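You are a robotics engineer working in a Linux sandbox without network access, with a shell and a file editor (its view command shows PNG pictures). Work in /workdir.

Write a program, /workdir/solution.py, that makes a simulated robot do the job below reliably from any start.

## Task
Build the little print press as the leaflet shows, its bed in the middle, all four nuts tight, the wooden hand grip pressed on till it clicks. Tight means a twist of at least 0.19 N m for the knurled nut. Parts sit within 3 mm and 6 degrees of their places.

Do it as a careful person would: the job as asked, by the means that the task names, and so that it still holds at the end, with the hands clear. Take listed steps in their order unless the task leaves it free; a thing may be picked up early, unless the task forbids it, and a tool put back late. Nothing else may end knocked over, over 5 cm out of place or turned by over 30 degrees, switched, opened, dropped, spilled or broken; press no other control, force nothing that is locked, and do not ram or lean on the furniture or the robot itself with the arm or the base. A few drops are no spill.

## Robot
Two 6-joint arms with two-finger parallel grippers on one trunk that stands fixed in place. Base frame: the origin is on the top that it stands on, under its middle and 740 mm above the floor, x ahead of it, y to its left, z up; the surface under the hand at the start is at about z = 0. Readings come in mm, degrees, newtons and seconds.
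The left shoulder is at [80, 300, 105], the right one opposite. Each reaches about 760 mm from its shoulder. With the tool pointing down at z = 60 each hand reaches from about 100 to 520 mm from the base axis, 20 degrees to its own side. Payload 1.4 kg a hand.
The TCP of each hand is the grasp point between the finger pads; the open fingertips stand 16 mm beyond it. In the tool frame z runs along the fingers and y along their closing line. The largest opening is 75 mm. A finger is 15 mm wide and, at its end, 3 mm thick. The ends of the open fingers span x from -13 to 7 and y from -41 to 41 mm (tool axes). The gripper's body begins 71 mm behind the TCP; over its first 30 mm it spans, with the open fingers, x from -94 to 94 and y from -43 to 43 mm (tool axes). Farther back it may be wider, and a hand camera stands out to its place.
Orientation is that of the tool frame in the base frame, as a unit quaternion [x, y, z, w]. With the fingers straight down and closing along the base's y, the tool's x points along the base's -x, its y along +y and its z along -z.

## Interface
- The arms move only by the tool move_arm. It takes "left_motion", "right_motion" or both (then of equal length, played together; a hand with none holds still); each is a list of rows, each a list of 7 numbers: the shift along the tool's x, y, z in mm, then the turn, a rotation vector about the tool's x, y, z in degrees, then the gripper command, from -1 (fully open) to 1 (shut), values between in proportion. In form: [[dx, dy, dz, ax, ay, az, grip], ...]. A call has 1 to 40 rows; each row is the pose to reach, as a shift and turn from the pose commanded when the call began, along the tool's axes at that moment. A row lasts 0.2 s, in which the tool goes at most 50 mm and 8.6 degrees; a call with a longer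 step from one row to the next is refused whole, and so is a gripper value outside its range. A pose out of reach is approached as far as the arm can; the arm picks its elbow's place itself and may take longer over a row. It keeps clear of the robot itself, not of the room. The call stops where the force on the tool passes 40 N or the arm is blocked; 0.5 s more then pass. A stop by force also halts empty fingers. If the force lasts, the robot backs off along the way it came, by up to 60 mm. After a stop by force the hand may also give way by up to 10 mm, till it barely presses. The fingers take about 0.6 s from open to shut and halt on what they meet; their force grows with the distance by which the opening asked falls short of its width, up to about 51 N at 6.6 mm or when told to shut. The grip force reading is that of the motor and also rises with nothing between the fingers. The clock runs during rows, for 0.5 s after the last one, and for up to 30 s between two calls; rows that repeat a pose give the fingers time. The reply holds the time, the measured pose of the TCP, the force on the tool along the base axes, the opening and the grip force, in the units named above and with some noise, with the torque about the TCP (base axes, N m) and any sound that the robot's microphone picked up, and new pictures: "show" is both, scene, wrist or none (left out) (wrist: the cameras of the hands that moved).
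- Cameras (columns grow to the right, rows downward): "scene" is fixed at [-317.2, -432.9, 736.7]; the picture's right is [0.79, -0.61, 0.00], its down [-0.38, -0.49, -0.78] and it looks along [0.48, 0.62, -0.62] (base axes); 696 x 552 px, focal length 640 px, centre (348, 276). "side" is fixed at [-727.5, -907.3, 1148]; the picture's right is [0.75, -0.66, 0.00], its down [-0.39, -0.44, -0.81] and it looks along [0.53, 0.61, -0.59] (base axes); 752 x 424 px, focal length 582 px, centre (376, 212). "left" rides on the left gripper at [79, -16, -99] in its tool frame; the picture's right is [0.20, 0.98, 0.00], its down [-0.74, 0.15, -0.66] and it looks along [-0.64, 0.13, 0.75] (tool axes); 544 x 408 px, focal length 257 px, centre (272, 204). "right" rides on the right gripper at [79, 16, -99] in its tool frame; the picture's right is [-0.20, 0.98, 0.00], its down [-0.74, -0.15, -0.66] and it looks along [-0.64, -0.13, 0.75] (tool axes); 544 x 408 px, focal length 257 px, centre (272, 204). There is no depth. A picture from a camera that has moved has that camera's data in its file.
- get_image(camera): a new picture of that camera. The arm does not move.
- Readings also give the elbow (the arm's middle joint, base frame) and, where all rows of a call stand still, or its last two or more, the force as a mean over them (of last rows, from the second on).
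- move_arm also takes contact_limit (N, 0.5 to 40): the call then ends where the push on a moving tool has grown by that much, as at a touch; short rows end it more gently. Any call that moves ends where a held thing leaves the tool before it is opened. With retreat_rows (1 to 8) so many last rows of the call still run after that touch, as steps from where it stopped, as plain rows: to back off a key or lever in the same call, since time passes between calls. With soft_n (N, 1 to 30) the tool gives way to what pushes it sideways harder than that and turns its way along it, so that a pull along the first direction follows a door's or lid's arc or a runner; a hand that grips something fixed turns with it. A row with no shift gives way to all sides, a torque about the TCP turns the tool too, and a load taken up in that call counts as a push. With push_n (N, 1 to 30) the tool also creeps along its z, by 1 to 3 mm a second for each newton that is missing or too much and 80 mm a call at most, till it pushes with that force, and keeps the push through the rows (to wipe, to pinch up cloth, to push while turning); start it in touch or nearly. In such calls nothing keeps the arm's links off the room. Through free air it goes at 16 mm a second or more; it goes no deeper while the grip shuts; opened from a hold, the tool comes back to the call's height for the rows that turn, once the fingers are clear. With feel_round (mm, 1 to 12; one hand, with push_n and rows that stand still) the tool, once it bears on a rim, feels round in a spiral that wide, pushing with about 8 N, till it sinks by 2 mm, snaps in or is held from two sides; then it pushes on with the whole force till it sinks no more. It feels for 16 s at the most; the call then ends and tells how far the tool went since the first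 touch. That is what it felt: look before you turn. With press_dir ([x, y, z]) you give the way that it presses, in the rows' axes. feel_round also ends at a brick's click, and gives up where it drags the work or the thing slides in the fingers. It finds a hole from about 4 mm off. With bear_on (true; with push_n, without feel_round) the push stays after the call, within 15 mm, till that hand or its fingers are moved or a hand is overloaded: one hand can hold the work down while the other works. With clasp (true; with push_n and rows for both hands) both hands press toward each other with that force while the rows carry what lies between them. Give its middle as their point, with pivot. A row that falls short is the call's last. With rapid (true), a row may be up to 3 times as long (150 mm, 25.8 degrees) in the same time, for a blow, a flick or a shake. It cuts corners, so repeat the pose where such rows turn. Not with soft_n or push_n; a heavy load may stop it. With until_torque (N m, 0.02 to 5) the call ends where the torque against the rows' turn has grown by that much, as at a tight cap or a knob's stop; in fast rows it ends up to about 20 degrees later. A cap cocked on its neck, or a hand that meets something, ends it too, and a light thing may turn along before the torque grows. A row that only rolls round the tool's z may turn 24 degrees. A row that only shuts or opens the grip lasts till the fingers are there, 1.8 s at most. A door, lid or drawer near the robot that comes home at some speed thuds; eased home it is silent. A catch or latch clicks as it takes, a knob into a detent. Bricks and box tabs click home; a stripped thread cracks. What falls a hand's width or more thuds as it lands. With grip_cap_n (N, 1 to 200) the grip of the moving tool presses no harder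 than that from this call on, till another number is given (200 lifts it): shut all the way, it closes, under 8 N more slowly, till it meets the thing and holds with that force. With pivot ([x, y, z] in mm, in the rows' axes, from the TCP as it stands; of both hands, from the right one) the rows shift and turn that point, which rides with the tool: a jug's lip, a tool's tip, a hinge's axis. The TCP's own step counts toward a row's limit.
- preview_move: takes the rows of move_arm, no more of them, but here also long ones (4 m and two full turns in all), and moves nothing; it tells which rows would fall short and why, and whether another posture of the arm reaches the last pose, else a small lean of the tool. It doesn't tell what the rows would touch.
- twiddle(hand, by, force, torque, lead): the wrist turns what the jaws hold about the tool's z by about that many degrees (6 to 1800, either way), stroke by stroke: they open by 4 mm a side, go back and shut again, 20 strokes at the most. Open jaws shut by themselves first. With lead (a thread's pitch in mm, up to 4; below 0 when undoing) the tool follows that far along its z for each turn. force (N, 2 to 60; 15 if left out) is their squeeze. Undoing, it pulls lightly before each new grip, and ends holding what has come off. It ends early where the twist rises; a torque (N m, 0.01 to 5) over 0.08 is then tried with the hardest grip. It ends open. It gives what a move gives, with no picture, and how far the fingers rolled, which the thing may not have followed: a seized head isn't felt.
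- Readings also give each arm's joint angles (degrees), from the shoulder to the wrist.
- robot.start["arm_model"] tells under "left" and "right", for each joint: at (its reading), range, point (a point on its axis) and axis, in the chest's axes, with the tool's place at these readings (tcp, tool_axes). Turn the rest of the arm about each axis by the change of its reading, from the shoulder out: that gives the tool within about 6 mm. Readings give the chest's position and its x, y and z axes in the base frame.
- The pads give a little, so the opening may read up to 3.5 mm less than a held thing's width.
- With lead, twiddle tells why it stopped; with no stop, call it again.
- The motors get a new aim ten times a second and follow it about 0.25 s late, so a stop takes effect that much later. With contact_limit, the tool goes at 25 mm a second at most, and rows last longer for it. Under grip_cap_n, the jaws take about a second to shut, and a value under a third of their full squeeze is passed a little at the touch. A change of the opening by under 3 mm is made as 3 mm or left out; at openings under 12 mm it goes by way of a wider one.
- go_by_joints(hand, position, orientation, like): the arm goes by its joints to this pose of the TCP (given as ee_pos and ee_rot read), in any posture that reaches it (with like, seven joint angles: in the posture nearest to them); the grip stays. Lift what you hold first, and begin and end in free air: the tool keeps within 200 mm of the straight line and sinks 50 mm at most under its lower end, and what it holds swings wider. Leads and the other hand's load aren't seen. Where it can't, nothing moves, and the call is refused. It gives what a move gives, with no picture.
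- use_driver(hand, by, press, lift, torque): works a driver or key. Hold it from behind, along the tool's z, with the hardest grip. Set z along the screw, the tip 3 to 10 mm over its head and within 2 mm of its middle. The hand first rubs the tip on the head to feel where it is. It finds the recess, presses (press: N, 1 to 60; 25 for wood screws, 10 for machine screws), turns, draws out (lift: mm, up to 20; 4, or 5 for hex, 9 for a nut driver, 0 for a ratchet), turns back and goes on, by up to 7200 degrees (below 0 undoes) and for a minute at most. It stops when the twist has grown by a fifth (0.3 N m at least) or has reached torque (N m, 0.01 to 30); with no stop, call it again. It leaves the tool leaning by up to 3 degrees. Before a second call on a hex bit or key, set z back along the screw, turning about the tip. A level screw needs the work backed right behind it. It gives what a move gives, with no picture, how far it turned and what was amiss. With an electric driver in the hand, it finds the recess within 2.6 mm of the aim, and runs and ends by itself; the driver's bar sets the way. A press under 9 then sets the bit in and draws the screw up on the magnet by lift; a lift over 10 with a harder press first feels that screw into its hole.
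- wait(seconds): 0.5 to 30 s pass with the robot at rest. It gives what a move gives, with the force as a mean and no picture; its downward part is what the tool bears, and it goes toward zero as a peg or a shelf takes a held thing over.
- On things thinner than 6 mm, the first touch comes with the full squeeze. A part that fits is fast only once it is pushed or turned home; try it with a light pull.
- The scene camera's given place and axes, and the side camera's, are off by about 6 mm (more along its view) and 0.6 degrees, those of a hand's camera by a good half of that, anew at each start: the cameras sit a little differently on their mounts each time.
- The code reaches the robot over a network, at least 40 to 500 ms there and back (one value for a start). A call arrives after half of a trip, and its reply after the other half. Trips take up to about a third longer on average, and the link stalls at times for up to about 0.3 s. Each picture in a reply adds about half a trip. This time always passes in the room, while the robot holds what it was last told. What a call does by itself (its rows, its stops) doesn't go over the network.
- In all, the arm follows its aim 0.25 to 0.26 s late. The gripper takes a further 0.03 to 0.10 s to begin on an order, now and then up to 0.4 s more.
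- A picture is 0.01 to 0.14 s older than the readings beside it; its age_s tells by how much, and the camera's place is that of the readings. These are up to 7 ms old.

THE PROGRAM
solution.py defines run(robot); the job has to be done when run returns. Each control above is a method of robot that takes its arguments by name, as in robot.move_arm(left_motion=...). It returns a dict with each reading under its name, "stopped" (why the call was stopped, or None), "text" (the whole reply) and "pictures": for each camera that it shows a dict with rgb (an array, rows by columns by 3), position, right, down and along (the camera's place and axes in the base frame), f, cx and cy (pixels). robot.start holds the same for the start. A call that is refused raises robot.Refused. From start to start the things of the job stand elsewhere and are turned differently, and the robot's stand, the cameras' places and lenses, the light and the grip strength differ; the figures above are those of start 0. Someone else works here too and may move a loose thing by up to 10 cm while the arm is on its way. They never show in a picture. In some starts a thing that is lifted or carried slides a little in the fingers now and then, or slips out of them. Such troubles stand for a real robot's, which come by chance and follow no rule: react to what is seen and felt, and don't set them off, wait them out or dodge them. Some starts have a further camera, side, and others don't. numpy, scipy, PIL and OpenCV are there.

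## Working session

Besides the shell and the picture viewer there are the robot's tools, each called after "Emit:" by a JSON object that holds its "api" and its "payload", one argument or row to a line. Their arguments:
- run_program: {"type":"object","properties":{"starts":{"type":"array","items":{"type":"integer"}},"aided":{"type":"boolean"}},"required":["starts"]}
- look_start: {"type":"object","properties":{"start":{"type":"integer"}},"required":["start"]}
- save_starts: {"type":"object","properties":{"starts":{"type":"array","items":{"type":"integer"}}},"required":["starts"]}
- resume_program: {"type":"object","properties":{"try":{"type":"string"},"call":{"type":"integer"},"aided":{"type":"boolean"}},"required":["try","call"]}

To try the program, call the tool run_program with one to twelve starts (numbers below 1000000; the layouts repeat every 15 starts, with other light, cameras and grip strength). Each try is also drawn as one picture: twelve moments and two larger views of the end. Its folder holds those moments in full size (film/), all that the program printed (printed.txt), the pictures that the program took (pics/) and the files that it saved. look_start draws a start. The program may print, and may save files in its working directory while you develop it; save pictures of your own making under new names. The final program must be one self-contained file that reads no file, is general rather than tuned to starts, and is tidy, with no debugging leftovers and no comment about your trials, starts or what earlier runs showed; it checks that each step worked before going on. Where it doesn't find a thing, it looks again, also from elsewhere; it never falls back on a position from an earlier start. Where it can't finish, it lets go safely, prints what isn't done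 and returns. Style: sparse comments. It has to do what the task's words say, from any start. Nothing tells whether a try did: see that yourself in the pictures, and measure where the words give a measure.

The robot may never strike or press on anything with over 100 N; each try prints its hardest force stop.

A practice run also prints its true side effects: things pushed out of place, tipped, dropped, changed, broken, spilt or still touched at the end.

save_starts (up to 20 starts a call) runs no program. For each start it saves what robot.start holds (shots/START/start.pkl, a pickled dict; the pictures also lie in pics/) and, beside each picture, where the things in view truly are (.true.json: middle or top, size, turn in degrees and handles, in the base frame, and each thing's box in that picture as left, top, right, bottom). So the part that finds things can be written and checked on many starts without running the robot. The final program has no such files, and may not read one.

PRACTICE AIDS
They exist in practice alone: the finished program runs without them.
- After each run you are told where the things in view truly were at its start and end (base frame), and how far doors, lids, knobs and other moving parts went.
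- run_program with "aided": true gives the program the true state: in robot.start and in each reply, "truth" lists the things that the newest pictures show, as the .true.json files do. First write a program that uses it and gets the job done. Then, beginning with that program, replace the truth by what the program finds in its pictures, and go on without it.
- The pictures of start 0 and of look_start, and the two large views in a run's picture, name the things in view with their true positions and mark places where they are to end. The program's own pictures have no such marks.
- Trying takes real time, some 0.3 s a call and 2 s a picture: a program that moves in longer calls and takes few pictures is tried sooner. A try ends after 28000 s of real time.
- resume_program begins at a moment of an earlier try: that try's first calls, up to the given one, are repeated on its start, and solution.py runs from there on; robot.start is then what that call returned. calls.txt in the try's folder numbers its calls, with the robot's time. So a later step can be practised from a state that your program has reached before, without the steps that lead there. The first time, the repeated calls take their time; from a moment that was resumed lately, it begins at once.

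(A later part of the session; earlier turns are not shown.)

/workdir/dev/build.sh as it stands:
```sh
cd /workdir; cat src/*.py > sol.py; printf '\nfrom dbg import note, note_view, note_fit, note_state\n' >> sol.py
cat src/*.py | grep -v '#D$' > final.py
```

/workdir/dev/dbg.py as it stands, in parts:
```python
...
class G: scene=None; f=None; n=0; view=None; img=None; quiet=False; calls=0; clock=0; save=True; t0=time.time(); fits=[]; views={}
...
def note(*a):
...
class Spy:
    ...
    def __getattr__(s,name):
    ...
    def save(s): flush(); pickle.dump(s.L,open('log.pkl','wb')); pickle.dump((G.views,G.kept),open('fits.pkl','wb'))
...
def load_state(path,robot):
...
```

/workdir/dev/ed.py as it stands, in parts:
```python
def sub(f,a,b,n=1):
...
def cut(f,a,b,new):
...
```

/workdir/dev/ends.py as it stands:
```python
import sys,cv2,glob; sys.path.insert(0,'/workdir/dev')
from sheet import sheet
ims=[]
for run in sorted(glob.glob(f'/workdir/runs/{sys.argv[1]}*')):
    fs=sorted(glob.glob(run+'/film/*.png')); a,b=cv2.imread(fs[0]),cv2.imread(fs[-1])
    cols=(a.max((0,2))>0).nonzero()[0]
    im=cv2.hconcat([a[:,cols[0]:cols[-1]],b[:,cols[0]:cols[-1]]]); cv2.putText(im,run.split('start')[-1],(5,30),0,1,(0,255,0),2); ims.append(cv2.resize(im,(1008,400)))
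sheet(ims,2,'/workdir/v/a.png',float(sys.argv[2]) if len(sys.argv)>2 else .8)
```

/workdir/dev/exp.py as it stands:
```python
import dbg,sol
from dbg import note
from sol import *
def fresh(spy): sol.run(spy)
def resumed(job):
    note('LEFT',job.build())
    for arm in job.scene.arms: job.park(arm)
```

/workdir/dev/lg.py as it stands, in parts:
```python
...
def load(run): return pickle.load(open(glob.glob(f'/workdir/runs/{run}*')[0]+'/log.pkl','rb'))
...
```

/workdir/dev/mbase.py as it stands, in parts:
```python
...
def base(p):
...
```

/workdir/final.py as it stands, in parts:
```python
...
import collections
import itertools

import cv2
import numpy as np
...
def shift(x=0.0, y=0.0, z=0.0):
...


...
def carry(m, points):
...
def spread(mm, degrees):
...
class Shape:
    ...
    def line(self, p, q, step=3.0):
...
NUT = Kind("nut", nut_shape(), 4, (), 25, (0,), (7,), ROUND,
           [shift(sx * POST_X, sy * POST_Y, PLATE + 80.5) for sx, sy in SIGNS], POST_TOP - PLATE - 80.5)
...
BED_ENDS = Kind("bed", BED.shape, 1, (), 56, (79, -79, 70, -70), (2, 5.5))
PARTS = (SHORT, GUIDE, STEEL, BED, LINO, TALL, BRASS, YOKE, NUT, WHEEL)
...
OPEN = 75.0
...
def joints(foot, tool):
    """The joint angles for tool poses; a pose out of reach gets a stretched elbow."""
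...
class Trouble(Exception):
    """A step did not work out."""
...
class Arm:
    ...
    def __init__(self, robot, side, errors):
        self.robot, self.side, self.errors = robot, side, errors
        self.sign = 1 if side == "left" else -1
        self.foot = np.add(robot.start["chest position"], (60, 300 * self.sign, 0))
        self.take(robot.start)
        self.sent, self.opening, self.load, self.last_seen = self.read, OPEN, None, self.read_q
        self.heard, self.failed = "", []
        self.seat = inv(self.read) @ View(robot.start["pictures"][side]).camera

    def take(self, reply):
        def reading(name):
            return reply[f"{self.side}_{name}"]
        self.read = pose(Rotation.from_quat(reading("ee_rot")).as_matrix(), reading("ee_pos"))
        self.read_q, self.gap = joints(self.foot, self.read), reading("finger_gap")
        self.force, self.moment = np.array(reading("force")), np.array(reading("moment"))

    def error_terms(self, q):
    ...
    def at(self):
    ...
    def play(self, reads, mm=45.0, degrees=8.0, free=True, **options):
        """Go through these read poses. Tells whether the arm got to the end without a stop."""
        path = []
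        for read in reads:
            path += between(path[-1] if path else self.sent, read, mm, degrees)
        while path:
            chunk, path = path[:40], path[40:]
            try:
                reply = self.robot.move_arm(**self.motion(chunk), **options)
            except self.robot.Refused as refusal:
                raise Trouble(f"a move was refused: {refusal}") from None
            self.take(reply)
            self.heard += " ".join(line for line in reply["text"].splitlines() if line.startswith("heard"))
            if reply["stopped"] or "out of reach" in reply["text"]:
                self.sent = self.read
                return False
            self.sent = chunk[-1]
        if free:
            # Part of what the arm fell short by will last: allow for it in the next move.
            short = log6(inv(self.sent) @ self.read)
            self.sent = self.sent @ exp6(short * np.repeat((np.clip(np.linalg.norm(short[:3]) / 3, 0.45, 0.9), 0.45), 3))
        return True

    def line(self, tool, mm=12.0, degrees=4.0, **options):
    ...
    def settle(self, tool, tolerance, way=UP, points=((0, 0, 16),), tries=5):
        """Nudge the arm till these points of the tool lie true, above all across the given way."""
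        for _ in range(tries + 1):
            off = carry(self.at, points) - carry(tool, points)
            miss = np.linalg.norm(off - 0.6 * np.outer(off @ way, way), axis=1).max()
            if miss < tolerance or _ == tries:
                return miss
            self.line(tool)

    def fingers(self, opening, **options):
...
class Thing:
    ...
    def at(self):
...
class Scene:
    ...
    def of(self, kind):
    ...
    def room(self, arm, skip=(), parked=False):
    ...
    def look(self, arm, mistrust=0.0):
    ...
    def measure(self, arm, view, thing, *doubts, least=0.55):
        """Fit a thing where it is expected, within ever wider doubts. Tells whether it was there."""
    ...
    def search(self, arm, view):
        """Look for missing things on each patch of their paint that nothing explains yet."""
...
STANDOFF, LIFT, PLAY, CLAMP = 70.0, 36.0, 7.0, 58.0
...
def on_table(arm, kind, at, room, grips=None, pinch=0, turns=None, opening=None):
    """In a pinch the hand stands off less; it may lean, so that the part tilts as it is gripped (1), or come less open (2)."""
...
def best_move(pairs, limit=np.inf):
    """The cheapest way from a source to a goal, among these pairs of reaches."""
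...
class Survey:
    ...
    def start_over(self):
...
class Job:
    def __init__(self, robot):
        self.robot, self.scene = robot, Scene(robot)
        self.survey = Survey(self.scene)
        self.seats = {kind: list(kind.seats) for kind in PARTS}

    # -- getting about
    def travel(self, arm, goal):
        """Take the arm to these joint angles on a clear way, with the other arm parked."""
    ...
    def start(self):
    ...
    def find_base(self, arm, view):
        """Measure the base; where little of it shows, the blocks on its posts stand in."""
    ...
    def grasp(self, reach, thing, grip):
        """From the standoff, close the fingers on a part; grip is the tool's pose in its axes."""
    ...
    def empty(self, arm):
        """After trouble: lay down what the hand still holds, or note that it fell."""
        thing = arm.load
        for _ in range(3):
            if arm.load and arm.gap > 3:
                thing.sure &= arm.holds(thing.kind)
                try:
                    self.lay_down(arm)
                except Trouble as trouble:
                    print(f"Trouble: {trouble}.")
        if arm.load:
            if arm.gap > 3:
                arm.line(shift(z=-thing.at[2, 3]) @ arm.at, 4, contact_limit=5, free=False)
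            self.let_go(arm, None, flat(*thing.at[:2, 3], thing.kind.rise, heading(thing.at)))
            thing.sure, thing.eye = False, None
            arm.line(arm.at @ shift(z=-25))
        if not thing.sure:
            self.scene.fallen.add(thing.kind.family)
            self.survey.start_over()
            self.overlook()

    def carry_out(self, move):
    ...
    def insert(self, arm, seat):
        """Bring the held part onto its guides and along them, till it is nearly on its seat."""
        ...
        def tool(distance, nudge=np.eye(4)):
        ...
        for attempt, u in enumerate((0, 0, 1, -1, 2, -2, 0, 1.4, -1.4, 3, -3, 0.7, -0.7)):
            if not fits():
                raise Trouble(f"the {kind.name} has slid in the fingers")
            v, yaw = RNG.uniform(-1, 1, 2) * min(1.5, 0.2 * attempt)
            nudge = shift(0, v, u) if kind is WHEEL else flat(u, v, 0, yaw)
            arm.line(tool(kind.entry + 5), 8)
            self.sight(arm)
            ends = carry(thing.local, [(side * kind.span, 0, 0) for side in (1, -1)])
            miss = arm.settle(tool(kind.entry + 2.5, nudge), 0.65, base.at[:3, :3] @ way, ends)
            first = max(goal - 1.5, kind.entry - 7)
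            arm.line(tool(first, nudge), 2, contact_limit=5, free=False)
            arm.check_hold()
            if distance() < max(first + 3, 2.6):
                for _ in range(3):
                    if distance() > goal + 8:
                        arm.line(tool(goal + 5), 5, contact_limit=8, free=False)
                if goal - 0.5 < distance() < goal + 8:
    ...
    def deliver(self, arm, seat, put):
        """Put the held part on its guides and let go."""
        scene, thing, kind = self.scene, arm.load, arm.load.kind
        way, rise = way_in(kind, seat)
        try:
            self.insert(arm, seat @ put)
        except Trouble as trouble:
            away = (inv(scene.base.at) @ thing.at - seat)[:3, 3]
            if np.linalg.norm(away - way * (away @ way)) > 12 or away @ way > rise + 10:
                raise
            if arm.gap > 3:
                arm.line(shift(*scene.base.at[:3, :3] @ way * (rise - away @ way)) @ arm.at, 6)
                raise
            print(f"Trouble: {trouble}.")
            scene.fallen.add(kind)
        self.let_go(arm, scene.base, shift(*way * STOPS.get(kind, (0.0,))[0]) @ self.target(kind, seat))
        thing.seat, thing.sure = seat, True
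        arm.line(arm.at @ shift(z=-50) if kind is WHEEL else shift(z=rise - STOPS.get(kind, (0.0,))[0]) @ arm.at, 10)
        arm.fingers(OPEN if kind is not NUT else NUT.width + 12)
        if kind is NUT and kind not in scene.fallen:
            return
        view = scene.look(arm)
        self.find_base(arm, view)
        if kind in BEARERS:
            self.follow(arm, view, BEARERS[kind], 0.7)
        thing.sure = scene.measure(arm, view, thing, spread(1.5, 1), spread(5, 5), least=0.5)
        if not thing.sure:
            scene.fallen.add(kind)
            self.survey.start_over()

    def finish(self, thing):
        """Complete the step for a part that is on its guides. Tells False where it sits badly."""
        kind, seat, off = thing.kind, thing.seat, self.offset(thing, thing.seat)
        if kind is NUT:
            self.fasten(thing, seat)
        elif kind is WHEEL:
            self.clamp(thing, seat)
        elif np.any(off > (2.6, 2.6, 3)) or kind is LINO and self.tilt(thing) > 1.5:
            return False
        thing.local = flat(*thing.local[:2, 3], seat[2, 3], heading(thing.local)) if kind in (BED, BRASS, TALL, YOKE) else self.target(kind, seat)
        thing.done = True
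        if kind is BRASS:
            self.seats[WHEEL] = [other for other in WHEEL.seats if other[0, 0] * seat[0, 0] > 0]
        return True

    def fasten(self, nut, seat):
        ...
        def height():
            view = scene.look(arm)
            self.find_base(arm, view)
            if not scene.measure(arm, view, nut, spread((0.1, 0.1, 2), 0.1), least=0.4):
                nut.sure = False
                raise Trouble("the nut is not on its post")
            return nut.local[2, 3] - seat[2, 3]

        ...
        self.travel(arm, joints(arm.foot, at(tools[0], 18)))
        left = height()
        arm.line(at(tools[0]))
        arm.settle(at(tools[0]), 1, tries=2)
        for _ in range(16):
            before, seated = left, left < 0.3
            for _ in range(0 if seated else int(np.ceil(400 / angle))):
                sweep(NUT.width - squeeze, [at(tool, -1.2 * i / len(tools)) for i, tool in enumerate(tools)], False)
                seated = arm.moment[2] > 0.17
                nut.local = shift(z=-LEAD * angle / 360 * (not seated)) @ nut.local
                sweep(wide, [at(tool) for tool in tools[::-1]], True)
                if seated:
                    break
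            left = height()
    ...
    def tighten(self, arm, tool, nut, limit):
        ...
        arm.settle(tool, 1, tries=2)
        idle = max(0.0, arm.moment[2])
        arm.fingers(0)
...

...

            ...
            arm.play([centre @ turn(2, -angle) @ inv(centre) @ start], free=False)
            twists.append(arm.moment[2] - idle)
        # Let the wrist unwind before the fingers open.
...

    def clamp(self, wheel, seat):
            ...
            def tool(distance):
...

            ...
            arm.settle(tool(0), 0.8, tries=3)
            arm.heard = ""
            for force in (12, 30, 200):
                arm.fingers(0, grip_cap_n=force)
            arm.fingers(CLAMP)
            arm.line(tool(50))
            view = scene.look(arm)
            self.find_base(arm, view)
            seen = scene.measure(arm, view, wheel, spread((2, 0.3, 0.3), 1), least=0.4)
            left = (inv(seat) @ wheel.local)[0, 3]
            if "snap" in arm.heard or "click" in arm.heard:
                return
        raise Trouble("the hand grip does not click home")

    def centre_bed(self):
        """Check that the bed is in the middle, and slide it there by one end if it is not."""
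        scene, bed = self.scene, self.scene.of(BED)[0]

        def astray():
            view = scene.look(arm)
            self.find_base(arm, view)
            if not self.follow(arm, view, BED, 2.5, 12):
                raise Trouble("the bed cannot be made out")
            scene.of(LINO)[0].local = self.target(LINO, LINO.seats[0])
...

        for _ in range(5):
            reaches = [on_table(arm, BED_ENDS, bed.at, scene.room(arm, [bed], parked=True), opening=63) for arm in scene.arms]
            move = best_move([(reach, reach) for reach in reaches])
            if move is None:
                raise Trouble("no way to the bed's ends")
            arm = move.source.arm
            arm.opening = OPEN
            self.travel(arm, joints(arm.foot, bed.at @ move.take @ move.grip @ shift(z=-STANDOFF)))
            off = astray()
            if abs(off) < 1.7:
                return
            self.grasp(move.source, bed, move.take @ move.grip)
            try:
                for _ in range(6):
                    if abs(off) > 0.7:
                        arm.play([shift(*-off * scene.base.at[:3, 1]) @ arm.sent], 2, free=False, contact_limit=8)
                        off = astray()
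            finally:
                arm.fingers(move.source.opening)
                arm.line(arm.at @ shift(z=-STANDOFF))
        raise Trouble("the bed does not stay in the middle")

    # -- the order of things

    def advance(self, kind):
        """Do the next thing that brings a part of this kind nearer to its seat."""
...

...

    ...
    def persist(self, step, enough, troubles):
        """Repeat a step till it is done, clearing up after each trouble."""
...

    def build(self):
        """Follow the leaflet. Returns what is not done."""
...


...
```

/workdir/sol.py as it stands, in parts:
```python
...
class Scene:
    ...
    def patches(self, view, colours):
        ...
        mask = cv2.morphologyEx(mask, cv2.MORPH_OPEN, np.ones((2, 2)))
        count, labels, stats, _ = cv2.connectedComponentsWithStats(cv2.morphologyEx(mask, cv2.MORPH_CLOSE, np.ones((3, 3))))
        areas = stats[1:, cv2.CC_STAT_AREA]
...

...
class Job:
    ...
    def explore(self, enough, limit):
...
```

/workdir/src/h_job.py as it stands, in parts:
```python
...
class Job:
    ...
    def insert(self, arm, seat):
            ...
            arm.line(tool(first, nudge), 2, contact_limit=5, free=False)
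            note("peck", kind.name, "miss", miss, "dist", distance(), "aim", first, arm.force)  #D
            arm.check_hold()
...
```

View /workdir/v/a.png

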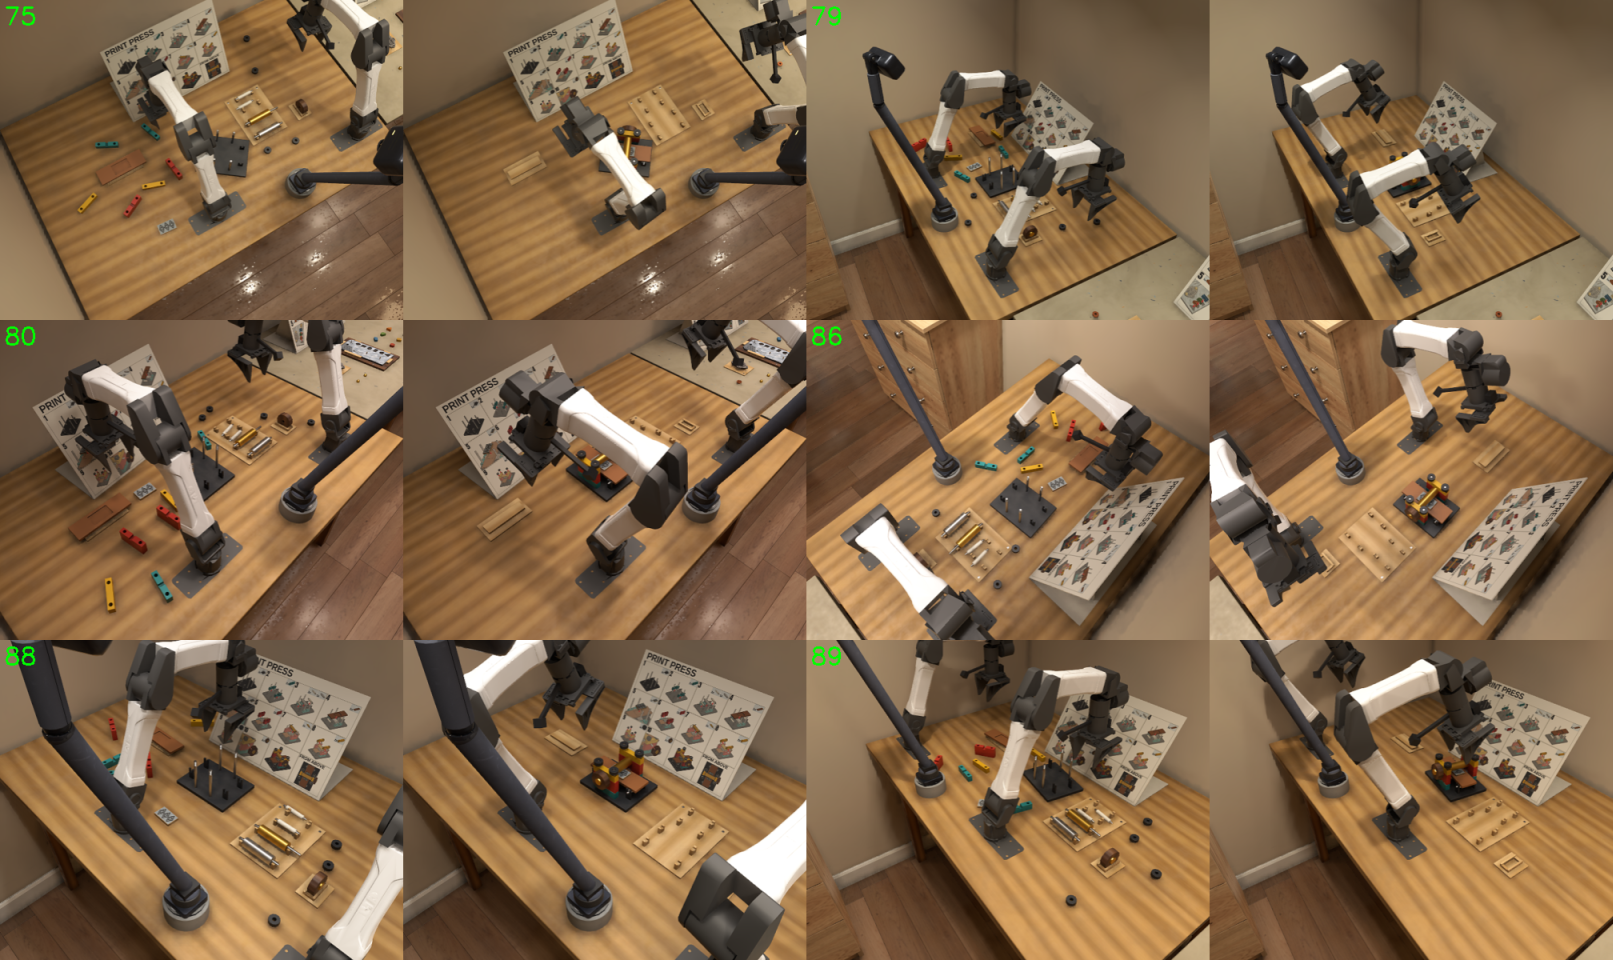

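```bash
cd /workdir; cat runs/*/out.txt | grep SOUND | sed 's/.*SOUND//' | sort | uniq -c; python - <<'E'
import sys; sys.path.insert(0,'/workdir/dev')
from ed import *
sub('e','''        self.take(robot.start)
        self.sent, self.opening, self.load, self.last_seen = self.read, OPEN, None, self.read_q
        self.heard, self.failed = "", []
''','''        self.clicked, self.failed = False, []
        self.take(robot.start)
        self.sent, self.opening, self.load, self.last_seen = self.read, OPEN, None, self.read_q
''')
sub('e','''        self.force, self.moment = np.array(reading("force")), np.array(reading("moment"))
''','''        self.twist = reading("moment")[2]
        self.force, self.moment = np.array(reading("force")), np.array(reading("moment"))  #D
        self.clicked |= bool(re.search("heard.*(snap|click)", reply["text"]))
''')
sub('a','import itertools\n','import itertools\nimport re\n')
sub('e','''            self.heard += " ".join(line for line in reply["text"].splitlines() if line.startswith("heard"))
''','')
sub('e','''        for _ in range(tries + 1):
            off = carry(self.at, points) - carry(tool, points)
            miss = np.linalg.norm(off - 0.6 * np.outer(off @ way, way), axis=1).max()
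            if miss < tolerance or _ == tries:
                return miss
            self.line(tool)
''','''        for _ in range(tries):
            off = carry(self.at, points) - carry(tool, points)
            if np.linalg.norm(off - 0.6 * np.outer(off @ way, way), axis=1).max() < tolerance:
                return
            self.line(tool)
''')
sub('h','miss = arm.settle(tool(kind.entry + 2.5','arm.settle(tool(kind.entry + 2.5')
sub('h','"miss", miss, ','')
sub('h','seated = arm.moment[2] > 0.17','seated = arm.twist > 0.17')
sub('h','idle = max(0.0, arm.moment[2])','idle = max(0.0, arm.twist)')
sub('h','twists.append(arm.moment[2] - idle)','twists.append(arm.twist - idle)')
cut('h','            arm.heard = ""','    def centre_bed','''            for force in (12, 30, 200):
                arm.fingers(0, grip_cap_n=force)
                note("squeeze", force, arm.gap)  #D
            arm.fingers(CLAMP)
            arm.line(tool(50))
            if any(arm.clicked for arm in scene.arms):
                return
            view = scene.look(arm)
            self.find_base(arm, view)
            if not scene.measure(arm, view, wheel, spread((2, 0.3, 0.3), 1), least=0.4):
                raise self.lost(wheel)
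        raise Trouble("the hand grip does not click home")

    def lost(self, thing):
        """Note that a part has left the press, so that it is looked for."""
        thing.sure = False
        self.scene.fallen.add(thing.kind)
        self.survey.start_over()
        return Trouble(f"the {thing.kind.name} is not on the press")

''')
sub('h','''                nut.sure = False
                raise Trouble("the nut is not on its post")
''','''                raise self.lost(nut)
''')
sub('h','''        thing.sure = scene.measure(arm, view, thing, spread(1.5, 1), spread(5, 5), least=0.5)
''','''        if not scene.measure(arm, view, thing, spread(1.5, 1), spread(5, 5), least=0.5):
            raise self.lost(thing)
''')
sub('h','''        if not thing.sure:
            scene.fallen.add(kind)
            self.survey.start_over()

    def finish''','''
    def finish''')
sub('h','''        self.seats = {kind: list(kind.seats) for kind in PARTS}
''','''        self.seats, self.centred = {kind: list(kind.seats) for kind in PARTS}, False
''')
cut('h','    def build(self):',None,'''    def done(self, kind):
        return sum(thing.done for thing in self.scene.of(kind)) == kind.count

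    def build(self):
        """Follow the leaflet, as far as the steps work out."""
        for kind in PARTS:
            # The nuts are gone over a second time, since one may ease as its neighbour is tightened.
            for _ in range(2 if kind is NUT else 1):
                for thing in self.scene.of(kind):
                    thing.done = False
                if not self.persist(lambda: self.advance(kind), lambda: self.done(kind), 7 + 2 * kind.count):
                    return
        self.persist(self.centre_bed, lambda: self.centred, 4)

    def undone(self):
        return [kind.name for kind in PARTS if not self.done(kind)] + ["bed in the middle"] * (not self.centred)


def run(robot):
    job = Job(robot)
    for step in (job.start, job.build, *(functools.partial(job.park, arm) for arm in job.scene.arms)):
        try:
            step()
        except Trouble as trouble:
            print(f"Trouble: {trouble}.")
    print("Not done: " + ", ".join(job.undone()) if job.undone() else "The press is built.")
''')
sub('a','import itertools\n','import functools\nimport itertools\n')
cut('h','        for _ in range(5):\n            reaches = [on_table(arm, BED_ENDS','    # -- the order of things','''        reaches = [on_table(arm, BED_ENDS, bed.at, scene.room(arm, [bed], parked=True), opening=63) for arm in scene.arms]
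        move = best_move([(reach, reach) for reach in reaches])
        if move is None:
            raise Trouble("no way to the bed's ends")
        arm = move.source.arm
        arm.opening = OPEN
        self.travel(arm, joints(arm.foot, bed.at @ move.take @ move.grip @ shift(z=-STANDOFF)))
        off = astray()
        self.centred = abs(off) < 1.7
        if not self.centred:
            self.grasp(move.source, bed, move.take @ move.grip)
            try:
                for _ in range(6):
                    if abs(off) > 0.7:
                        arm.play([shift(*-off * scene.base.at[:3, 1]) @ arm.sent], 2, free=False, contact_limit=8)
                        off = astray()
            finally:
                arm.fingers(move.source.opening)
                arm.line(arm.at @ shift(z=-STANDOFF))

''')
sub('/workdir/dev/exp.py',"note('LEFT',job.build())","job.build(); note('LEFT',job.undone())")
E
sh dev/build.sh; python dev/lint.py final.py; python - <<'E'
import pickle
s=pickle.load(open('/workdir/shots/1/start.pkl','rb')); print(s.keys()); print(repr(s['text'][:80]))
L=pickle.load(open('/workdir/runs/034_start80/log.pkl','rb'))
print(L[797][2]['text']); print(L[798][0], L[798][2]['text'][-300:])
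E
sed -n '/def centre_bed/,/def advance/p' src/h_job.py
```

```text
     23  ['heard: snap']
      4  ['heard: thud']
unused y in prism
unused box in cages
unused drum in cages
unused yaw in genexpr
unused way in ways_down
unused paint in cues
unused inward in weigh_colour
unused back in jacobian
unused masses in gravity_load
unused side in finger_outline
unused marks in may
unused side in mask
unused rim in __init__
unused back in occluders
unused count in patches
unused labels in patches
unused blurred in adopt
unused same in on_table
unused neck in on_table
unused leans in on_table
unused way in on_press
unused extra in turn_goals
unused arm in plan
unused givers in plan
unused at in plan
unused room in longest_stroke
unused hand in longest_stroke
unused bearing in longest_stroke
unused grip in longest_stroke
unused frame in clamps
unused missing in next_view
attrs never set: ['BORDER_CONSTANT', 'CC_STAT_AREA', 'FAR', 'GaussianBlur', 'INTER_CUBIC', 'INTER_LINEAR', 'INTER_NEAREST', 'MORPH_CLOSE', 'MORPH_OPEN', 'Refused', 'Rodrigues', 'Sobel', 'T', '_replace', 'abs', 'add', 'all', 'any', 'append', 'arange', 'arccos', 'arcsin', 'arctan2', 'argmax', 'argmin', 'argsort', 'argwhere', 'array', 'as_matrix', 'as_rotvec', 'asarray', 'astype', 'average', 'balls', 'broadcast_to', 'c_', 'ceil', 'clip', 'concatenate', 'connectedComponentsWithStats', 'contourArea', 'convexHull', 'cos', 'cross', 'cumsum', 'default_rng', 'degrees', 'diag', 'diff', 'dstack', 'erode', 'exp', 'fillConvexPoly', 'flatnonzero', 'float32', 'from_matrix', 'from_quat', 'from_rotvec', 'full', 'full_like', 'get', 'get_image', 'goal', 'greater', 'grip', 'guards', 'hypot', 'inf', 'int32', 'integers', 'interp', 'isfinite', 'islice', 'items', 'join', 'label', 'linalg', 'linspace', 'log', 'max', 'maximum', 'mean', 'median',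 'min', 'minimum', 'morphologyEx', 'move_arm', 'multiply', 'multivariate_normal', 'namedtuple', 'nan', 'nansum', 'norm', 'normal', 'ones', 'ones_like', 'outer', 'pad', 'partial', 'permutation', 'pi', 'polylines', 'pop', 'preview_move', 'product', 'ptp', 'put', 'r_', 'radians', 'random', 'ravel', 'remap', 'remove', 'repeat', 'reshape', 'roll', 'round', 'sin', 'solve', 'sort', 'source', 'sqrt', 'stack', 'subtract', 'sum', 'tile', 'tolist', 'trace', 'transpose', 'uint8', 'uniform', 'unique', 'values', 'vstack', 'wait', 'where', 'zeros', 'zeros_like']
never used: ['__init__']
dict_keys(['stopped', 'text', 'clock', 'left_ee_pos', 'left_ee_rot', 'left_force', 'left_moment', 'left_finger_gap', 'left_grasp_force', 'left_joint angles', 'left_elbow', 'right_ee_pos', 'right_ee_rot', 'right_force', 'right_moment', 'right_finger_gap', 'right_grasp_force', 'right_joint angles', 'right_elbow', 'chest position', 'chest axes', 'pictures', 'arm_model'])
'clock: 0.0\nleft_ee_pos: [397.9, 297.6, 136.0]\nleft_ee_rot: [-0.002, 1.0, -0.003,'
clock: 1374.5
left_ee_pos: [248.9, 328.2, 220.6]
left_ee_rot: [-0.056, 0.976, 0.026, 0.208]
left_force: [-0.6, 0.2, -0.1]
left_moment: [-0.03, -0.02, -0.01]
left_finger_gap: 37.1
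left_grasp_force: 0.0
left_joint angles: [-7.1, -25.2, 0.0, 102.1, 78.9, 91.4, -0.8]
left_elbow: [-32.0, 289.0, 344.1]
right_ee_pos: [246.3, -66.3, 76.4]
right_ee_rot: [-0.501, 0.862, 0.025, 0.07]
right_force: [0.3, 0.5, -0.5]
right_moment: [-0.03, 0.03, -0.01]
right_finger_gap: 0.0
right_grasp_force: 39.5
right_joint angles: [52.8, 8.4, 0.0, 105.8, 57.3, 90.5, -7.6]
right_elbow: [95.0, -253.0, 366.1]
right joints allow a turn about the tool's z of: [130.0, -110.0]
chest position: [-0.0, -0.1, 105.0]
chest axes: [[1.0, 0.0, 0.0], [0.0, 1.0, 0.0], [0.0, 0.0, 1.0]]
stopped in row 24 (right hand): the held thing left the tool; the commanded pose is now the measured one
move_arm inger_gap: 32.0
right_grasp_force: 0.1
right_joint angles: [52.8, 8.4, 0.0, 105.8, 57.3, 90.5, -7.5]
right_elbow: [95.0, -253.0, 366.1]
right joints allow a turn about the tool's z of: [130.0, -110.0]
chest position: [-0.0, -0.1, 105.0]
chest axes: [[1.0, 0.0, 0.0], [0.0, 1.0, 0.0], [0.0, 0.0, 1.0]]
    def centre_bed(self):
        """Check that the bed is in the middle, and slide it there by one end if it is not."""
        scene, bed = self.scene, self.scene.of(BED)[0]

        def astray():
            view = scene.look(arm)
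            self.find_base(arm, view)
            if not self.follow(arm, view, BED, 2.5, 12):
                raise Trouble("the bed cannot be made out")
            scene.of(LINO)[0].local = self.target(LINO, LINO.seats[0])
            note("BED", bed.local[1, 3], arm.force)  #D
            return bed.local[1, 3]

        reaches = [on_table(arm, BED_ENDS, bed.at, scene.room(arm, [bed], parked=True), opening=63) for arm in scene.arms]
        move = best_move([(reach, reach) for reach in reaches])
        if move is None:
            raise Trouble("no way to the bed's ends")
        arm = move.source.arm
        arm.opening = OPEN
        self.travel(arm, joints(arm.foot, bed.at @ move.take @ move.grip @ shift(z=-STANDOFF)))
        off = astray()
        self.centred = abs(off) < 1.7
        if not self.centred:
            self.grasp(move.source, bed, move.take @ move.grip)
            try:
                for _ in range(6):
                    if abs(off) > 0.7:
                        arm.play([shift(*-off * scene.base.at[:3, 1]) @ arm.sent], 2, free=False, contact_limit=8)
                        off = astray()
            finally:
                arm.fingers(move.source.opening)
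                arm.line(arm.at @ shift(z=-STANDOFF))

    # -- the order of things

    def advance(self, kind):
```

```bash
cd /workdir; python - <<'E'
import sys; sys.path.insert(0,'/workdir/dev')
from ed import *
sub('f','count, labels, stats, _ = cv2.conn','_, labels, stats, _ = cv2.conn')
sub('h','''        reaches = [on_table(arm, BED_ENDS,''','''        self.explore(lambda: scene.base.sure, 12)
        reaches = [on_table(arm, BED_ENDS,''')
E
cat >> dev/dbg.py <<'E'
class Dropper(Spy):
    "practice only: lets a carried part go at a random moment"
    def __init__(s,robot,p,kinds=None):
        Spy.__init__(s,robot); s.p=p; s.kinds=kinds; s.rng=np.random.default_rng(int(sum(robot.start['left_ee_pos'])*100)); s.count={}
    def move_arm(s,**k):
        import sol
        plain=Spy.__getattr__(s,'move_arm'); key=[n for n in k if n.endswith('_motion')][0]; rows=k[key]
        arm=G.scene and G.scene.arms[key[0]=='r']
        if not (arm and arm.load and arm.gap>3 and len(k)==1 and len(rows)>7 and np.linalg.norm(rows[-1][:3])>90): return plain(**k)
        name=arm.load.kind.name
        if s.count.get(name,0)>=arm.load.kind.family.count or (s.kinds and name not in s.kinds) or s.rng.random()>s.p: return plain(**k)
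        s.count[name]=s.count.get(name,0)+1
        i=int(s.rng.integers(1,len(rows)-2)); g=1-2*min(75,arm.gap+14)/75
        plain(**{key:rows[:i]+[r[:6]+[g] for r in rows[i:i+2]]+[rows[i+1][:6]+[g]]})
        r=dict(plain(**{key:[[0]*6+[1]]*2})); r['stopped']='test drop'
        note('DROP',name,r[arm.side+'_ee_pos']); return r
E
cat > solution.py <<'E'
import sys; sys.path[:0]=['/workdir','/workdir/dev']
import traceback, dbg, seed, exp
from sol import *
def run(robot):
    p,*kinds=open('/workdir/dev/drops.txt').read().strip().split(',')
    spy=dbg.Dropper(robot,float(p),kinds) if float(p) else dbg.Spy(robot)
    try:
        if robot.start['clock']>1: exp.resumed(dbg.load_state(open('/workdir/dev/resume.txt').read().strip(),spy))
        else: exp.fresh(spy)
    except Exception:
        dbg.note(traceback.format_exc()); print(traceback.format_exc()[-100:])
    finally: spy.save()
E
cp solution.py dev/wrapper.py; echo 0.3 > dev/drops.txt; sh dev/build.sh; python dev/lint.py final.py | grep undef
```

```text
(no output)
```

Emit:
{"api": "run_program", "payload": {
  "starts": [91,92,96,97,99,100]
}}

```text
start 91: the program ran to its end; ended at 1506 s after 940 calls; force stops 0; side effects: none; picture: runs/035_start91/film.png
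truly, at the start (base frame, mm): press base middle [199.0, -79.0, 55.0], turned -83.0 degrees; short bearing block middle [357.0, -84.0, 11.0], turned 68.0 degrees; short bearing block middle [280.0, 62.0, 11.0], turned -63.0 degrees; tall bearing block middle [-32.0, 271.0, 19.0], turned -145.0 degrees; tall bearing block middle [390.0, 223.0, 19.0], turned -30.0 degrees; yoke middle [161.0, 64.0, 10.0], turned -41.0 degrees; yoke middle [241.0, 437.0, 10.0], turned -58.0 degrees; plain steel roller middle [175.0, -265.0, 22.0], turned 90.0 degrees; brass drive roller middle [235.0, -275.0, 22.0], turned 90.0 degrees; white guide roller middle [274.0, -252.0, 11.0], turned -171.0 degrees; white guide roller middle [315.0, -249.0, 11.0], turned 167.0 degrees; press bed middle [315.0, 268.0, 17.0], turned -3.0 degrees; lino block middle [342.0, 134.0, 4.0], turned 63.0 degrees; knurled nut middle [367.0, -532.0, 8.0], turned -56.0 degrees; knurled nut middle [36.0, -423.0, 8.0], turned -10.0 degrees; knurled nut middle [433.0, -429.0, 8.0], turned -107.0 degrees
truly, at the end (base frame, mm): press base middle [199.0, -79.0, 55.0], turned -83.0 degrees; short bearing block middle [192.0, -27.0, 25.0], turned 96.0 degrees; short bearing block middle [205.0, -132.0, 25.0], turned -83.0 degrees; tall bearing block middle [-32.0, 271.0, 19.0], turned -145.0 degrees; tall bearing block middle [390.0, 223.0, 19.0], turned -30.0 degrees; yoke middle [161.0, 64.0, 10.0], turned -41.0 degrees; yoke middle [241.0, 437.0, 10.0], turned -58.0 degrees; plain steel roller middle [191.0, -64.0, 40.0], turned 97.0 degrees; brass drive roller middle [235.0, -275.0, 22.0], turned 90.0 degrees; white guide roller middle [134.0, -87.0, 38.0], turned 86.0 degrees; white guide roller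 middle [263.0, -72.0, 38.0], turned -174.0 degrees; press bed middle [315.0, 268.0, 17.0], turned -3.0 degrees; lino block middle [342.0, 134.0, 4.0], turned 63.0 degrees; knurled nut middle [367.0, -532.0, 8.0], turned -56.0 degrees; knurled nut middle [36.0, -423.0, 8.0], turned -10.0 degrees; knurled nut middle [433.0, -429.0, 8.0], turned -107.0 degrees
Trouble: the short bearing block has slipped.
Trouble: the short bearing block has slipped.
Trouble: the white guide roller has slipped.
Trouble: no way to take the white guide roller to its place.
Trouble: the steel roller has slipped.
Trouble: no steel roller found.
Trouble: no steel roller found.
Trouble: no steel roller found.
Trouble: no steel roller found.
Trouble: no steel roller found.
Trouble: no steel roller found.
Trouble: no steel roller found.
Trouble: no steel roller found.
Not done: steel roller, bed, lino block, tall bearing block, brass roller, yoke, nut, hand grip, bed in the middle

start 92: the program ran to its end; ended at 2329 s after 1304 calls; force stops 0; side effects: none; picture: runs/035_start92/film.png
truly, at the start (base frame, mm): press base middle [348.0, 7.0, 55.0], turned -84.0 degrees; short bearing block middle [142.0, 121.0, 11.0], turned -83.0 degrees; short bearing block middle [321.0, -106.0, 11.0], turned 81.0 degrees; tall bearing block middle [248.0, 306.0, 19.0], turned -124.0 degrees; tall bearing block middle [315.0, 122.0, 19.0], turned -95.0 degrees; yoke middle [219.0, 409.0, 10.0], turned 36.0 degrees; yoke middle [515.0, 278.0, 10.0], turned 132.0 degrees; plain steel roller middle [225.0, -215.0, 22.0], turned 90.0 degrees; brass drive roller middle [285.0, -225.0, 22.0], turned 90.0 degrees; white guide roller middle [325.0, -235.0, 11.0], turned 163.0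 degrees; white guide roller middle [360.0, -217.0, 11.0], turned 8.0 degrees; press bed middle [370.0, 310.0, 17.0], turned 0.0 degrees; lino block middle [174.0, 189.0, 4.0], turned 144.0 degrees; knurled nut middle [422.0, -299.0, 8.0], turned -39.0 degrees; knurled nut middle [310.0, -467.0, 8.0], turned -163.0 degrees; knurled nut middle [414.0, -490.0, 8.0], turned 64.0 degrees
truly, at the end (base frame, mm): press base middle [348.0, 7.0, 55.0], turned -83.0 degrees; short bearing block middle [353.0, -45.0, 25.0], turned -83.0 degrees; short bearing block middle [342.0, 59.0, 25.0], turned -83.0 degrees; tall bearing block middle [249.0, 308.0, 19.0], turned -127.0 degrees; tall bearing block middle [321.0, 118.0, 19.0], turned -95.0 degrees; yoke middle [219.0, 409.0, 10.0], turned 36.0 degrees; yoke middle [515.0, 278.0, 10.0], turned 132.0 degrees; plain steel roller middle [344.0, -8.0, 39.0], turned -8.0 degrees; brass drive roller middle [285.0, -224.0, 22.0], turned 90.0 degrees; white guide roller middle [413.0, 15.0, 39.0], turned -174.0 degrees; white guide roller middle [283.0, 0.0, 38.0], turned -30.0 degrees; press bed middle [370.0, 310.0, 17.0], turned 0.0 degrees; lino block middle [174.0, 189.0, 4.0], turned 144.0 degrees; knurled nut middle [422.0, -299.0, 8.0], turned -39.0 degrees; knurled nut middle [310.0, -467.0, 8.0], turned -163.0 degrees; knurled nut middle [414.0, -490.0, 8.0], turned 64.0 degrees
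Trouble: the short bearing block has slipped.
Trouble: the short bearing block has slipped.
Trouble: the short bearing block has slipped.
Trouble: the short bearing block is not where it was.
Trouble: the short bearing block has slipped.
Trouble: the fingers missed the short bearing block.
Trouble: the white guide roller has slipped.
Trouble: the steel roller has slipped.
Trouble: no steel roller found.
Trouble: no steel roller found.
Trouble: no steel roller found.
Trouble: no steel roller found.
Trouble: no steel roller found.
Trouble: no steel roller found.
Trouble: no steel roller found.
Trouble: no steel roller found.
Not done: steel roller, bed, lino block, tall bearing block, brass roller, yoke, nut, hand grip, bed in the middle

start 96: the program ran to its end; ended at 2780 s after 1822 calls; force stops 0; side effects: none; picture: runs/035_start96/film.png
truly, at the start (base frame, mm): press base middle [201.0, 27.0, 55.0], turned -111.0 degrees; short bearing block middle [141.0, -127.0, 11.0], turned 76.0 degrees; short bearing block middle [233.0, 372.0, 11.0], turned -22.0 degrees; tall bearing block middle [154.0, 366.0, 19.0], turned 142.0 degrees; tall bearing block middle [249.0, 224.0, 19.0], turned -63.0 degrees; yoke middle [381.0, 139.0, 10.0], turned -120.0 degrees; yoke middle [79.0, 445.0, 10.0], turned -119.0 degrees; plain steel roller middle [225.0, -215.0, 22.0], turned 90.0 degrees; brass drive roller middle [285.0, -225.0, 22.0], turned 90.0 degrees; white guide roller middle [340.0, -215.0, 21.0], turned 90.0 degrees; white guide roller middle [374.0, -235.0, 11.0], turned 169.0 degrees; press bed middle [365.0, 305.0, 17.0], turned 0.0 degrees; lino block middle [385.0, -75.0, 4.0], turned 3.0 degrees; knurled nut middle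 [442.0, -84.0, 8.0], turned 164.0 degrees; knurled nut middle [383.0, -440.0, 8.0], turned -120.0 degrees; knurled nut middle [308.0, -330.0, 8.0], turned 79.0 degrees
truly, at the end (base frame, mm): press base middle [201.0, 27.0, 55.0], turned -111.0 degrees; short bearing block middle [182.0, -22.0, 25.0], turned 68.0 degrees; short bearing block middle [220.0, 76.0, 25.0], turned -111.0 degrees; tall bearing block middle [220.0, 76.0, 55.0], turned 68.0 degrees; tall bearing block middle [181.0, -21.0, 55.0], turned -112.0 degrees; yoke middle [220.0, 76.0, 85.0], turned -112.0 degrees; yoke middle [182.0, -21.0, 85.0], turned 68.0 degrees; plain steel roller middle [201.0, 27.0, 31.0], turned 159.0 degrees; brass drive roller middle [197.0, 18.0, 70.0], turned -21.0 degrees; white guide roller middle [140.0, 51.0, 38.0], turned 159.0 degrees; white guide roller middle [261.0, 4.0, 38.0], turned -104.0 degrees; press bed middle [179.0, 36.0, 48.0], turned -111.0 degrees; lino block middle [178.0, 36.0, 53.0], turned 69.0 degrees; knurled nut middle [520.0, -119.0, 8.0], turned 41.0 degrees; knurled nut middle [193.0, 86.0, 102.0], turned -85.0 degrees; knurled nut middle [208.0, -31.0, 102.0], turned 119.0 degrees
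Trouble: the tall bearing block has slipped.
Trouble: the tall bearing block has slipped.
Trouble: the brass roller has slipped.
Trouble: the yoke has slipped.
Trouble: no nut found.
Trouble: no nut found.
Trouble: no nut found.
Trouble: no nut found.
Trouble: no nut found.
Trouble: no nut found.
Trouble: no nut found.
Trouble: no nut found.
Trouble: no nut found.
Trouble: no nut found.
Trouble: no nut found.
Trouble: no nut found.
Trouble: no nut found.
Trouble: no nut found.
Trouble: no nut found.
Not done: nut, hand grip, bed in the middle

start 97: the program ran to its end; ended at 2881 s after 1628 calls; force stops 0; side effects: none; picture: runs/035_start97/film.png
truly, at the start (base frame, mm): press base middle [218.0, -70.0, 55.0], turned -88.0 degrees; short bearing block middle [267.0, 74.0, 11.0], turned 130.0 degrees; short bearing block middle [94.0, 89.0, 11.0], turned -80.0 degrees; tall bearing block middle [485.0, 192.0, 19.0], turned 31.0 degrees; tall bearing block middle [186.0, 137.0, 19.0], turned 152.0 degrees; yoke middle [223.0, 235.0, 10.0], turned 142.0 degrees; yoke middle [221.0, 350.0, 10.0], turned 39.0 degrees; plain steel roller middle [225.0, -315.0, 22.0], turned 90.0 degrees; brass drive roller middle [285.0, -325.0, 22.0], turned 90.0 degrees; white guide roller middle [325.0, -299.0, 11.0], turned -91.0 degrees; white guide roller middle [371.0, -328.0, 11.0], turned 145.0 degrees; press bed middle [370.0, 210.0, 17.0], turned 0.0 degrees; lino block middle [377.0, -2.0, 4.0], turned -100.0 degrees; knurled nut middle [481.0, -364.0, 8.0], turned 103.0 degrees; knurled nut middle [548.0, -423.0, 8.0], turned 43.0 degrees; knurled nut middle [440.0, -429.0, 8.0], turned 21.0 degrees
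truly, at the end (base frame, mm): press base middle [218.0, -70.0, 55.0], turned -88.0 degrees; short bearing block middle [216.0, -18.0, 25.0], turned 91.0 degrees; short bearing block middle [221.0, -122.0, 25.0], turned -88.0 degrees; tall bearing block middle [216.0, -18.0, 55.0], turned -88.0 degrees; tall bearing block middle [220.0, -122.0, 55.0], turned -88.0 degrees; yoke middle [179.0, -41.0, 76.0], turned -178.0 degrees; yoke middle [217.0, -17.0, 85.0], turned 92.0 degrees; plain steel roller middle [218.0, -70.0, 31.0], turned -75.0 degrees; brass drive roller middle [218.0, -59.0, 70.0], turned -178.0 degrees; white guide roller middle [283.0, -67.0, 38.0], turned 1.0 degrees; white guide roller middle [153.0, -71.0, 38.0], turned 1.0 degrees; press bed middle [219.0, -70.0, 48.0], turned 92.0 degrees; lino block middle [218.0, -70.0, 53.0], turned -88.0 degrees; knurled nut middle [481.0, -364.0, 8.0], turned 103.0 degrees; knurled nut middle [548.0, -423.0, 8.0], turned 43.0 degrees; knurled nut middle [440.0, -429.0, 8.0], turned 21.0 degrees
Trouble: the white guide roller has slipped.
Trouble: the tall bearing block has slipped.
Trouble: the tall bearing block has slipped.
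Trouble: the brass roller has slipped.
Trouble: the yoke has slipped.
Trouble: no yoke found.
Trouble: no yoke found.
Trouble: no yoke found.
Trouble: no yoke found.
Trouble: no yoke found.
Trouble: no yoke found.
Trouble: no yoke found.
Trouble: no yoke found.
Trouble: no yoke found.
Trouble: no yoke found.
Not done: yoke, nut, hand grip, bed in the middle

start 99: the program ran to its end; ended at 2806 s after 1999 calls; force stops 0; side effects: none; picture: runs/035_start99/film.png
truly, at the start (base frame, mm): press base middle [305.0, 26.0, 55.0], turned 54.0 degrees; short bearing block middle [60.0, 125.0, 11.0], turned -13.0 degrees; short bearing block middle [467.0, 450.0, 11.0], turned -105.0 degrees; tall bearing block middle [276.0, 359.0, 19.0], turned -57.0 degrees; tall bearing block middle [186.0, 377.0, 19.0], turned 23.0 degrees; yoke middle [99.0, -60.0, 10.0], turned 151.0 degrees; yoke middle [258.0, 288.0, 10.0], turned 94.0 degrees; plain steel roller middle [225.0, -215.0, 22.0], turned 90.0 degrees; brass drive roller middle [285.0, -225.0, 22.0], turned 90.0 degrees; white guide roller middle [352.0, -225.0, 11.0], turned 29.0 degrees; white guide roller middle [390.0, -215.0, 21.0], turned 90.0 degrees; press bed middle [370.0, 310.0, 17.0], turned 0.0 degrees; lino block middle [127.0, 144.0, 4.0], turned 21.0 degrees; knurled nut middle [456.0, -234.0, 8.0], turned -122.0 degrees; knurled nut middle [460.0, -98.0, 8.0], turned -153.0 degrees; knurled nut middle [160.0, -432.0, 8.0], turned -122.0 degrees
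truly, at the end (base frame, mm): press base middle [305.0, 26.0, 55.0], turned 54.0 degrees; short bearing block middle [275.0, -17.0, 25.0], turned 54.0 degrees; short bearing block middle [336.0, 68.0, 25.0], turned -126.0 degrees; tall bearing block middle [336.0, 68.0, 55.0], turned -126.0 degrees; tall bearing block middle [275.0, -17.0, 55.0], turned -126.0 degrees; yoke middle [276.0, -17.0, 85.0], turned 54.0 degrees; yoke middle [334.0, 68.0, 85.0], turned 54.0 degrees; plain steel roller middle [305.0, 25.0, 31.0], turned -74.0 degrees; brass drive roller middle [300.0, 17.0, 70.0], turned -36.0 degrees; white guide roller middle [358.0, -12.0, 38.0], turned 158.0 degrees; white guide roller middle [252.0, 64.0, 38.0], turned 150.0 degrees; press bed middle [307.0, 24.0, 48.0], turned -125.0 degrees; lino block middle [307.0, 24.0, 53.0], turned 55.0 degrees; knurled nut middle [284.0, -22.0, 103.0], turned -74.0 degrees; knurled nut middle [313.0, 84.0, 102.0], turned 78.0 degrees; knurled nut middle [252.0, 0.0, 102.0], turned -132.0 degrees
Trouble: the short bearing block has slipped.
Trouble: the brass roller has slipped.
Trouble: the yoke is not where it was.
Trouble: the nut has slipped.
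Trouble: the nut does not go onto its guides.
Trouble: the nut does not go onto its guides.
Trouble: no nut found.
Trouble: no nut found.
Trouble: no nut found.
Trouble: no nut found.
Trouble: no nut found.
Trouble: no nut found.
Trouble: no nut found.
Trouble: no nut found.
Trouble: no nut found.
Trouble: no nut found.
Trouble: no nut found.
Trouble: no nut found.
Not done: nut, hand grip, bed in the middle

start 100: the program ran to its end; ended at 2013 s after 1213 calls; force stops 0; side effects: none; picture: runs/035_start100/film.png
truly, at the start (base frame, mm): press base middle [304.0, -207.0, 55.0], turned -85.0 degrees; short bearing block middle [138.0, -132.0, 11.0], turned -29.0 degrees; short bearing block middle [463.0, -271.0, 11.0], turned -15.0 degrees; tall bearing block middle [345.0, -42.0, 19.0], turned -44.0 degrees; tall bearing block middle [237.0, 280.0, 19.0], turned 83.0 degrees; yoke middle [176.0, 137.0, 10.0], turned 140.0 degrees; yoke middle [439.0, -66.0, 10.0], turned 143.0 degrees; plain steel roller middle [225.0, -415.0, 22.0], turned 90.0 degrees; brass drive roller middle [285.0, -425.0, 22.0], turned 90.0 degrees; white guide roller middle [360.0, -424.0, 11.0], turned -8.0 degrees; white guide roller middle [390.0, -415.0, 21.0], turned 90.0 degrees; press bed middle [370.0, 110.0, 17.0], turned 0.0 degrees; lino block middle [198.0, -41.0, 4.0], turned -2.0 degrees; knurled nut middle [494.0, -575.0, 8.0], turned 0.0 degrees; knurled nut middle [342.0, -529.0, 8.0], turned 5.0 degrees; knurled nut middle [133.0, -645.0, 8.0], turned 85.0 degrees
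truly, at the end (base frame, mm): press base middle [304.0, -207.0, 55.0], turned -85.0 degrees; short bearing block middle [300.0, -156.0, 25.0], turned -85.0 degrees; short bearing block middle [309.0, -260.0, 25.0], turned -85.0 degrees; tall bearing block middle [309.0, -259.0, 55.0], turned -85.0 degrees; tall bearing block middle [300.0, -156.0, 55.0], turned 95.0 degrees; yoke middle [176.0, 137.0, 10.0], turned 140.0 degrees; yoke middle [439.0, -66.0, 10.0], turned 143.0 degrees; plain steel roller middle [305.0, -207.0, 31.0], turned -126.0 degrees; brass drive roller middle [368.0, -192.0, 65.0], turned -176.0 degrees; white guide roller middle [369.0, -202.0, 38.0], turned 5.0 degrees; white guide roller middle [240.0, -213.0, 38.0], turned 5.0 degrees; press bed middle [307.0, -207.0, 48.0], turned -85.0 degrees; lino block middle [307.0, -206.0, 53.0], turned -85.0 degrees; knurled nut middle [494.0, -575.0, 8.0], turned 0.0 degrees; knurled nut middle [342.0, -529.0, 8.0], turned 5.0 degrees; knurled nut middle [133.0, -645.0, 8.0], turned 85.0 degrees
Trouble: the fingers met something on the way to the steel roller.
Trouble: the tall bearing block has slipped.
Trouble: the tall bearing block has slipped.
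Trouble: the tall bearing block has slipped.
Trouble: the tall bearing block has slipped.
Trouble: the tall bearing block has slipped.
Trouble: the fingers missed the tall bearing block.
Trouble: the brass roller has slipped.
Trouble: no brass roller found.
Trouble: no brass roller found.
Trouble: no brass roller found.
Trouble: no brass roller found.
Trouble: no brass roller found.
Trouble: no brass roller found.
Trouble: no brass roller found.
Trouble: no brass roller found.
Not done: brass roller, yoke, nut, hand grip, bed in the middle
```

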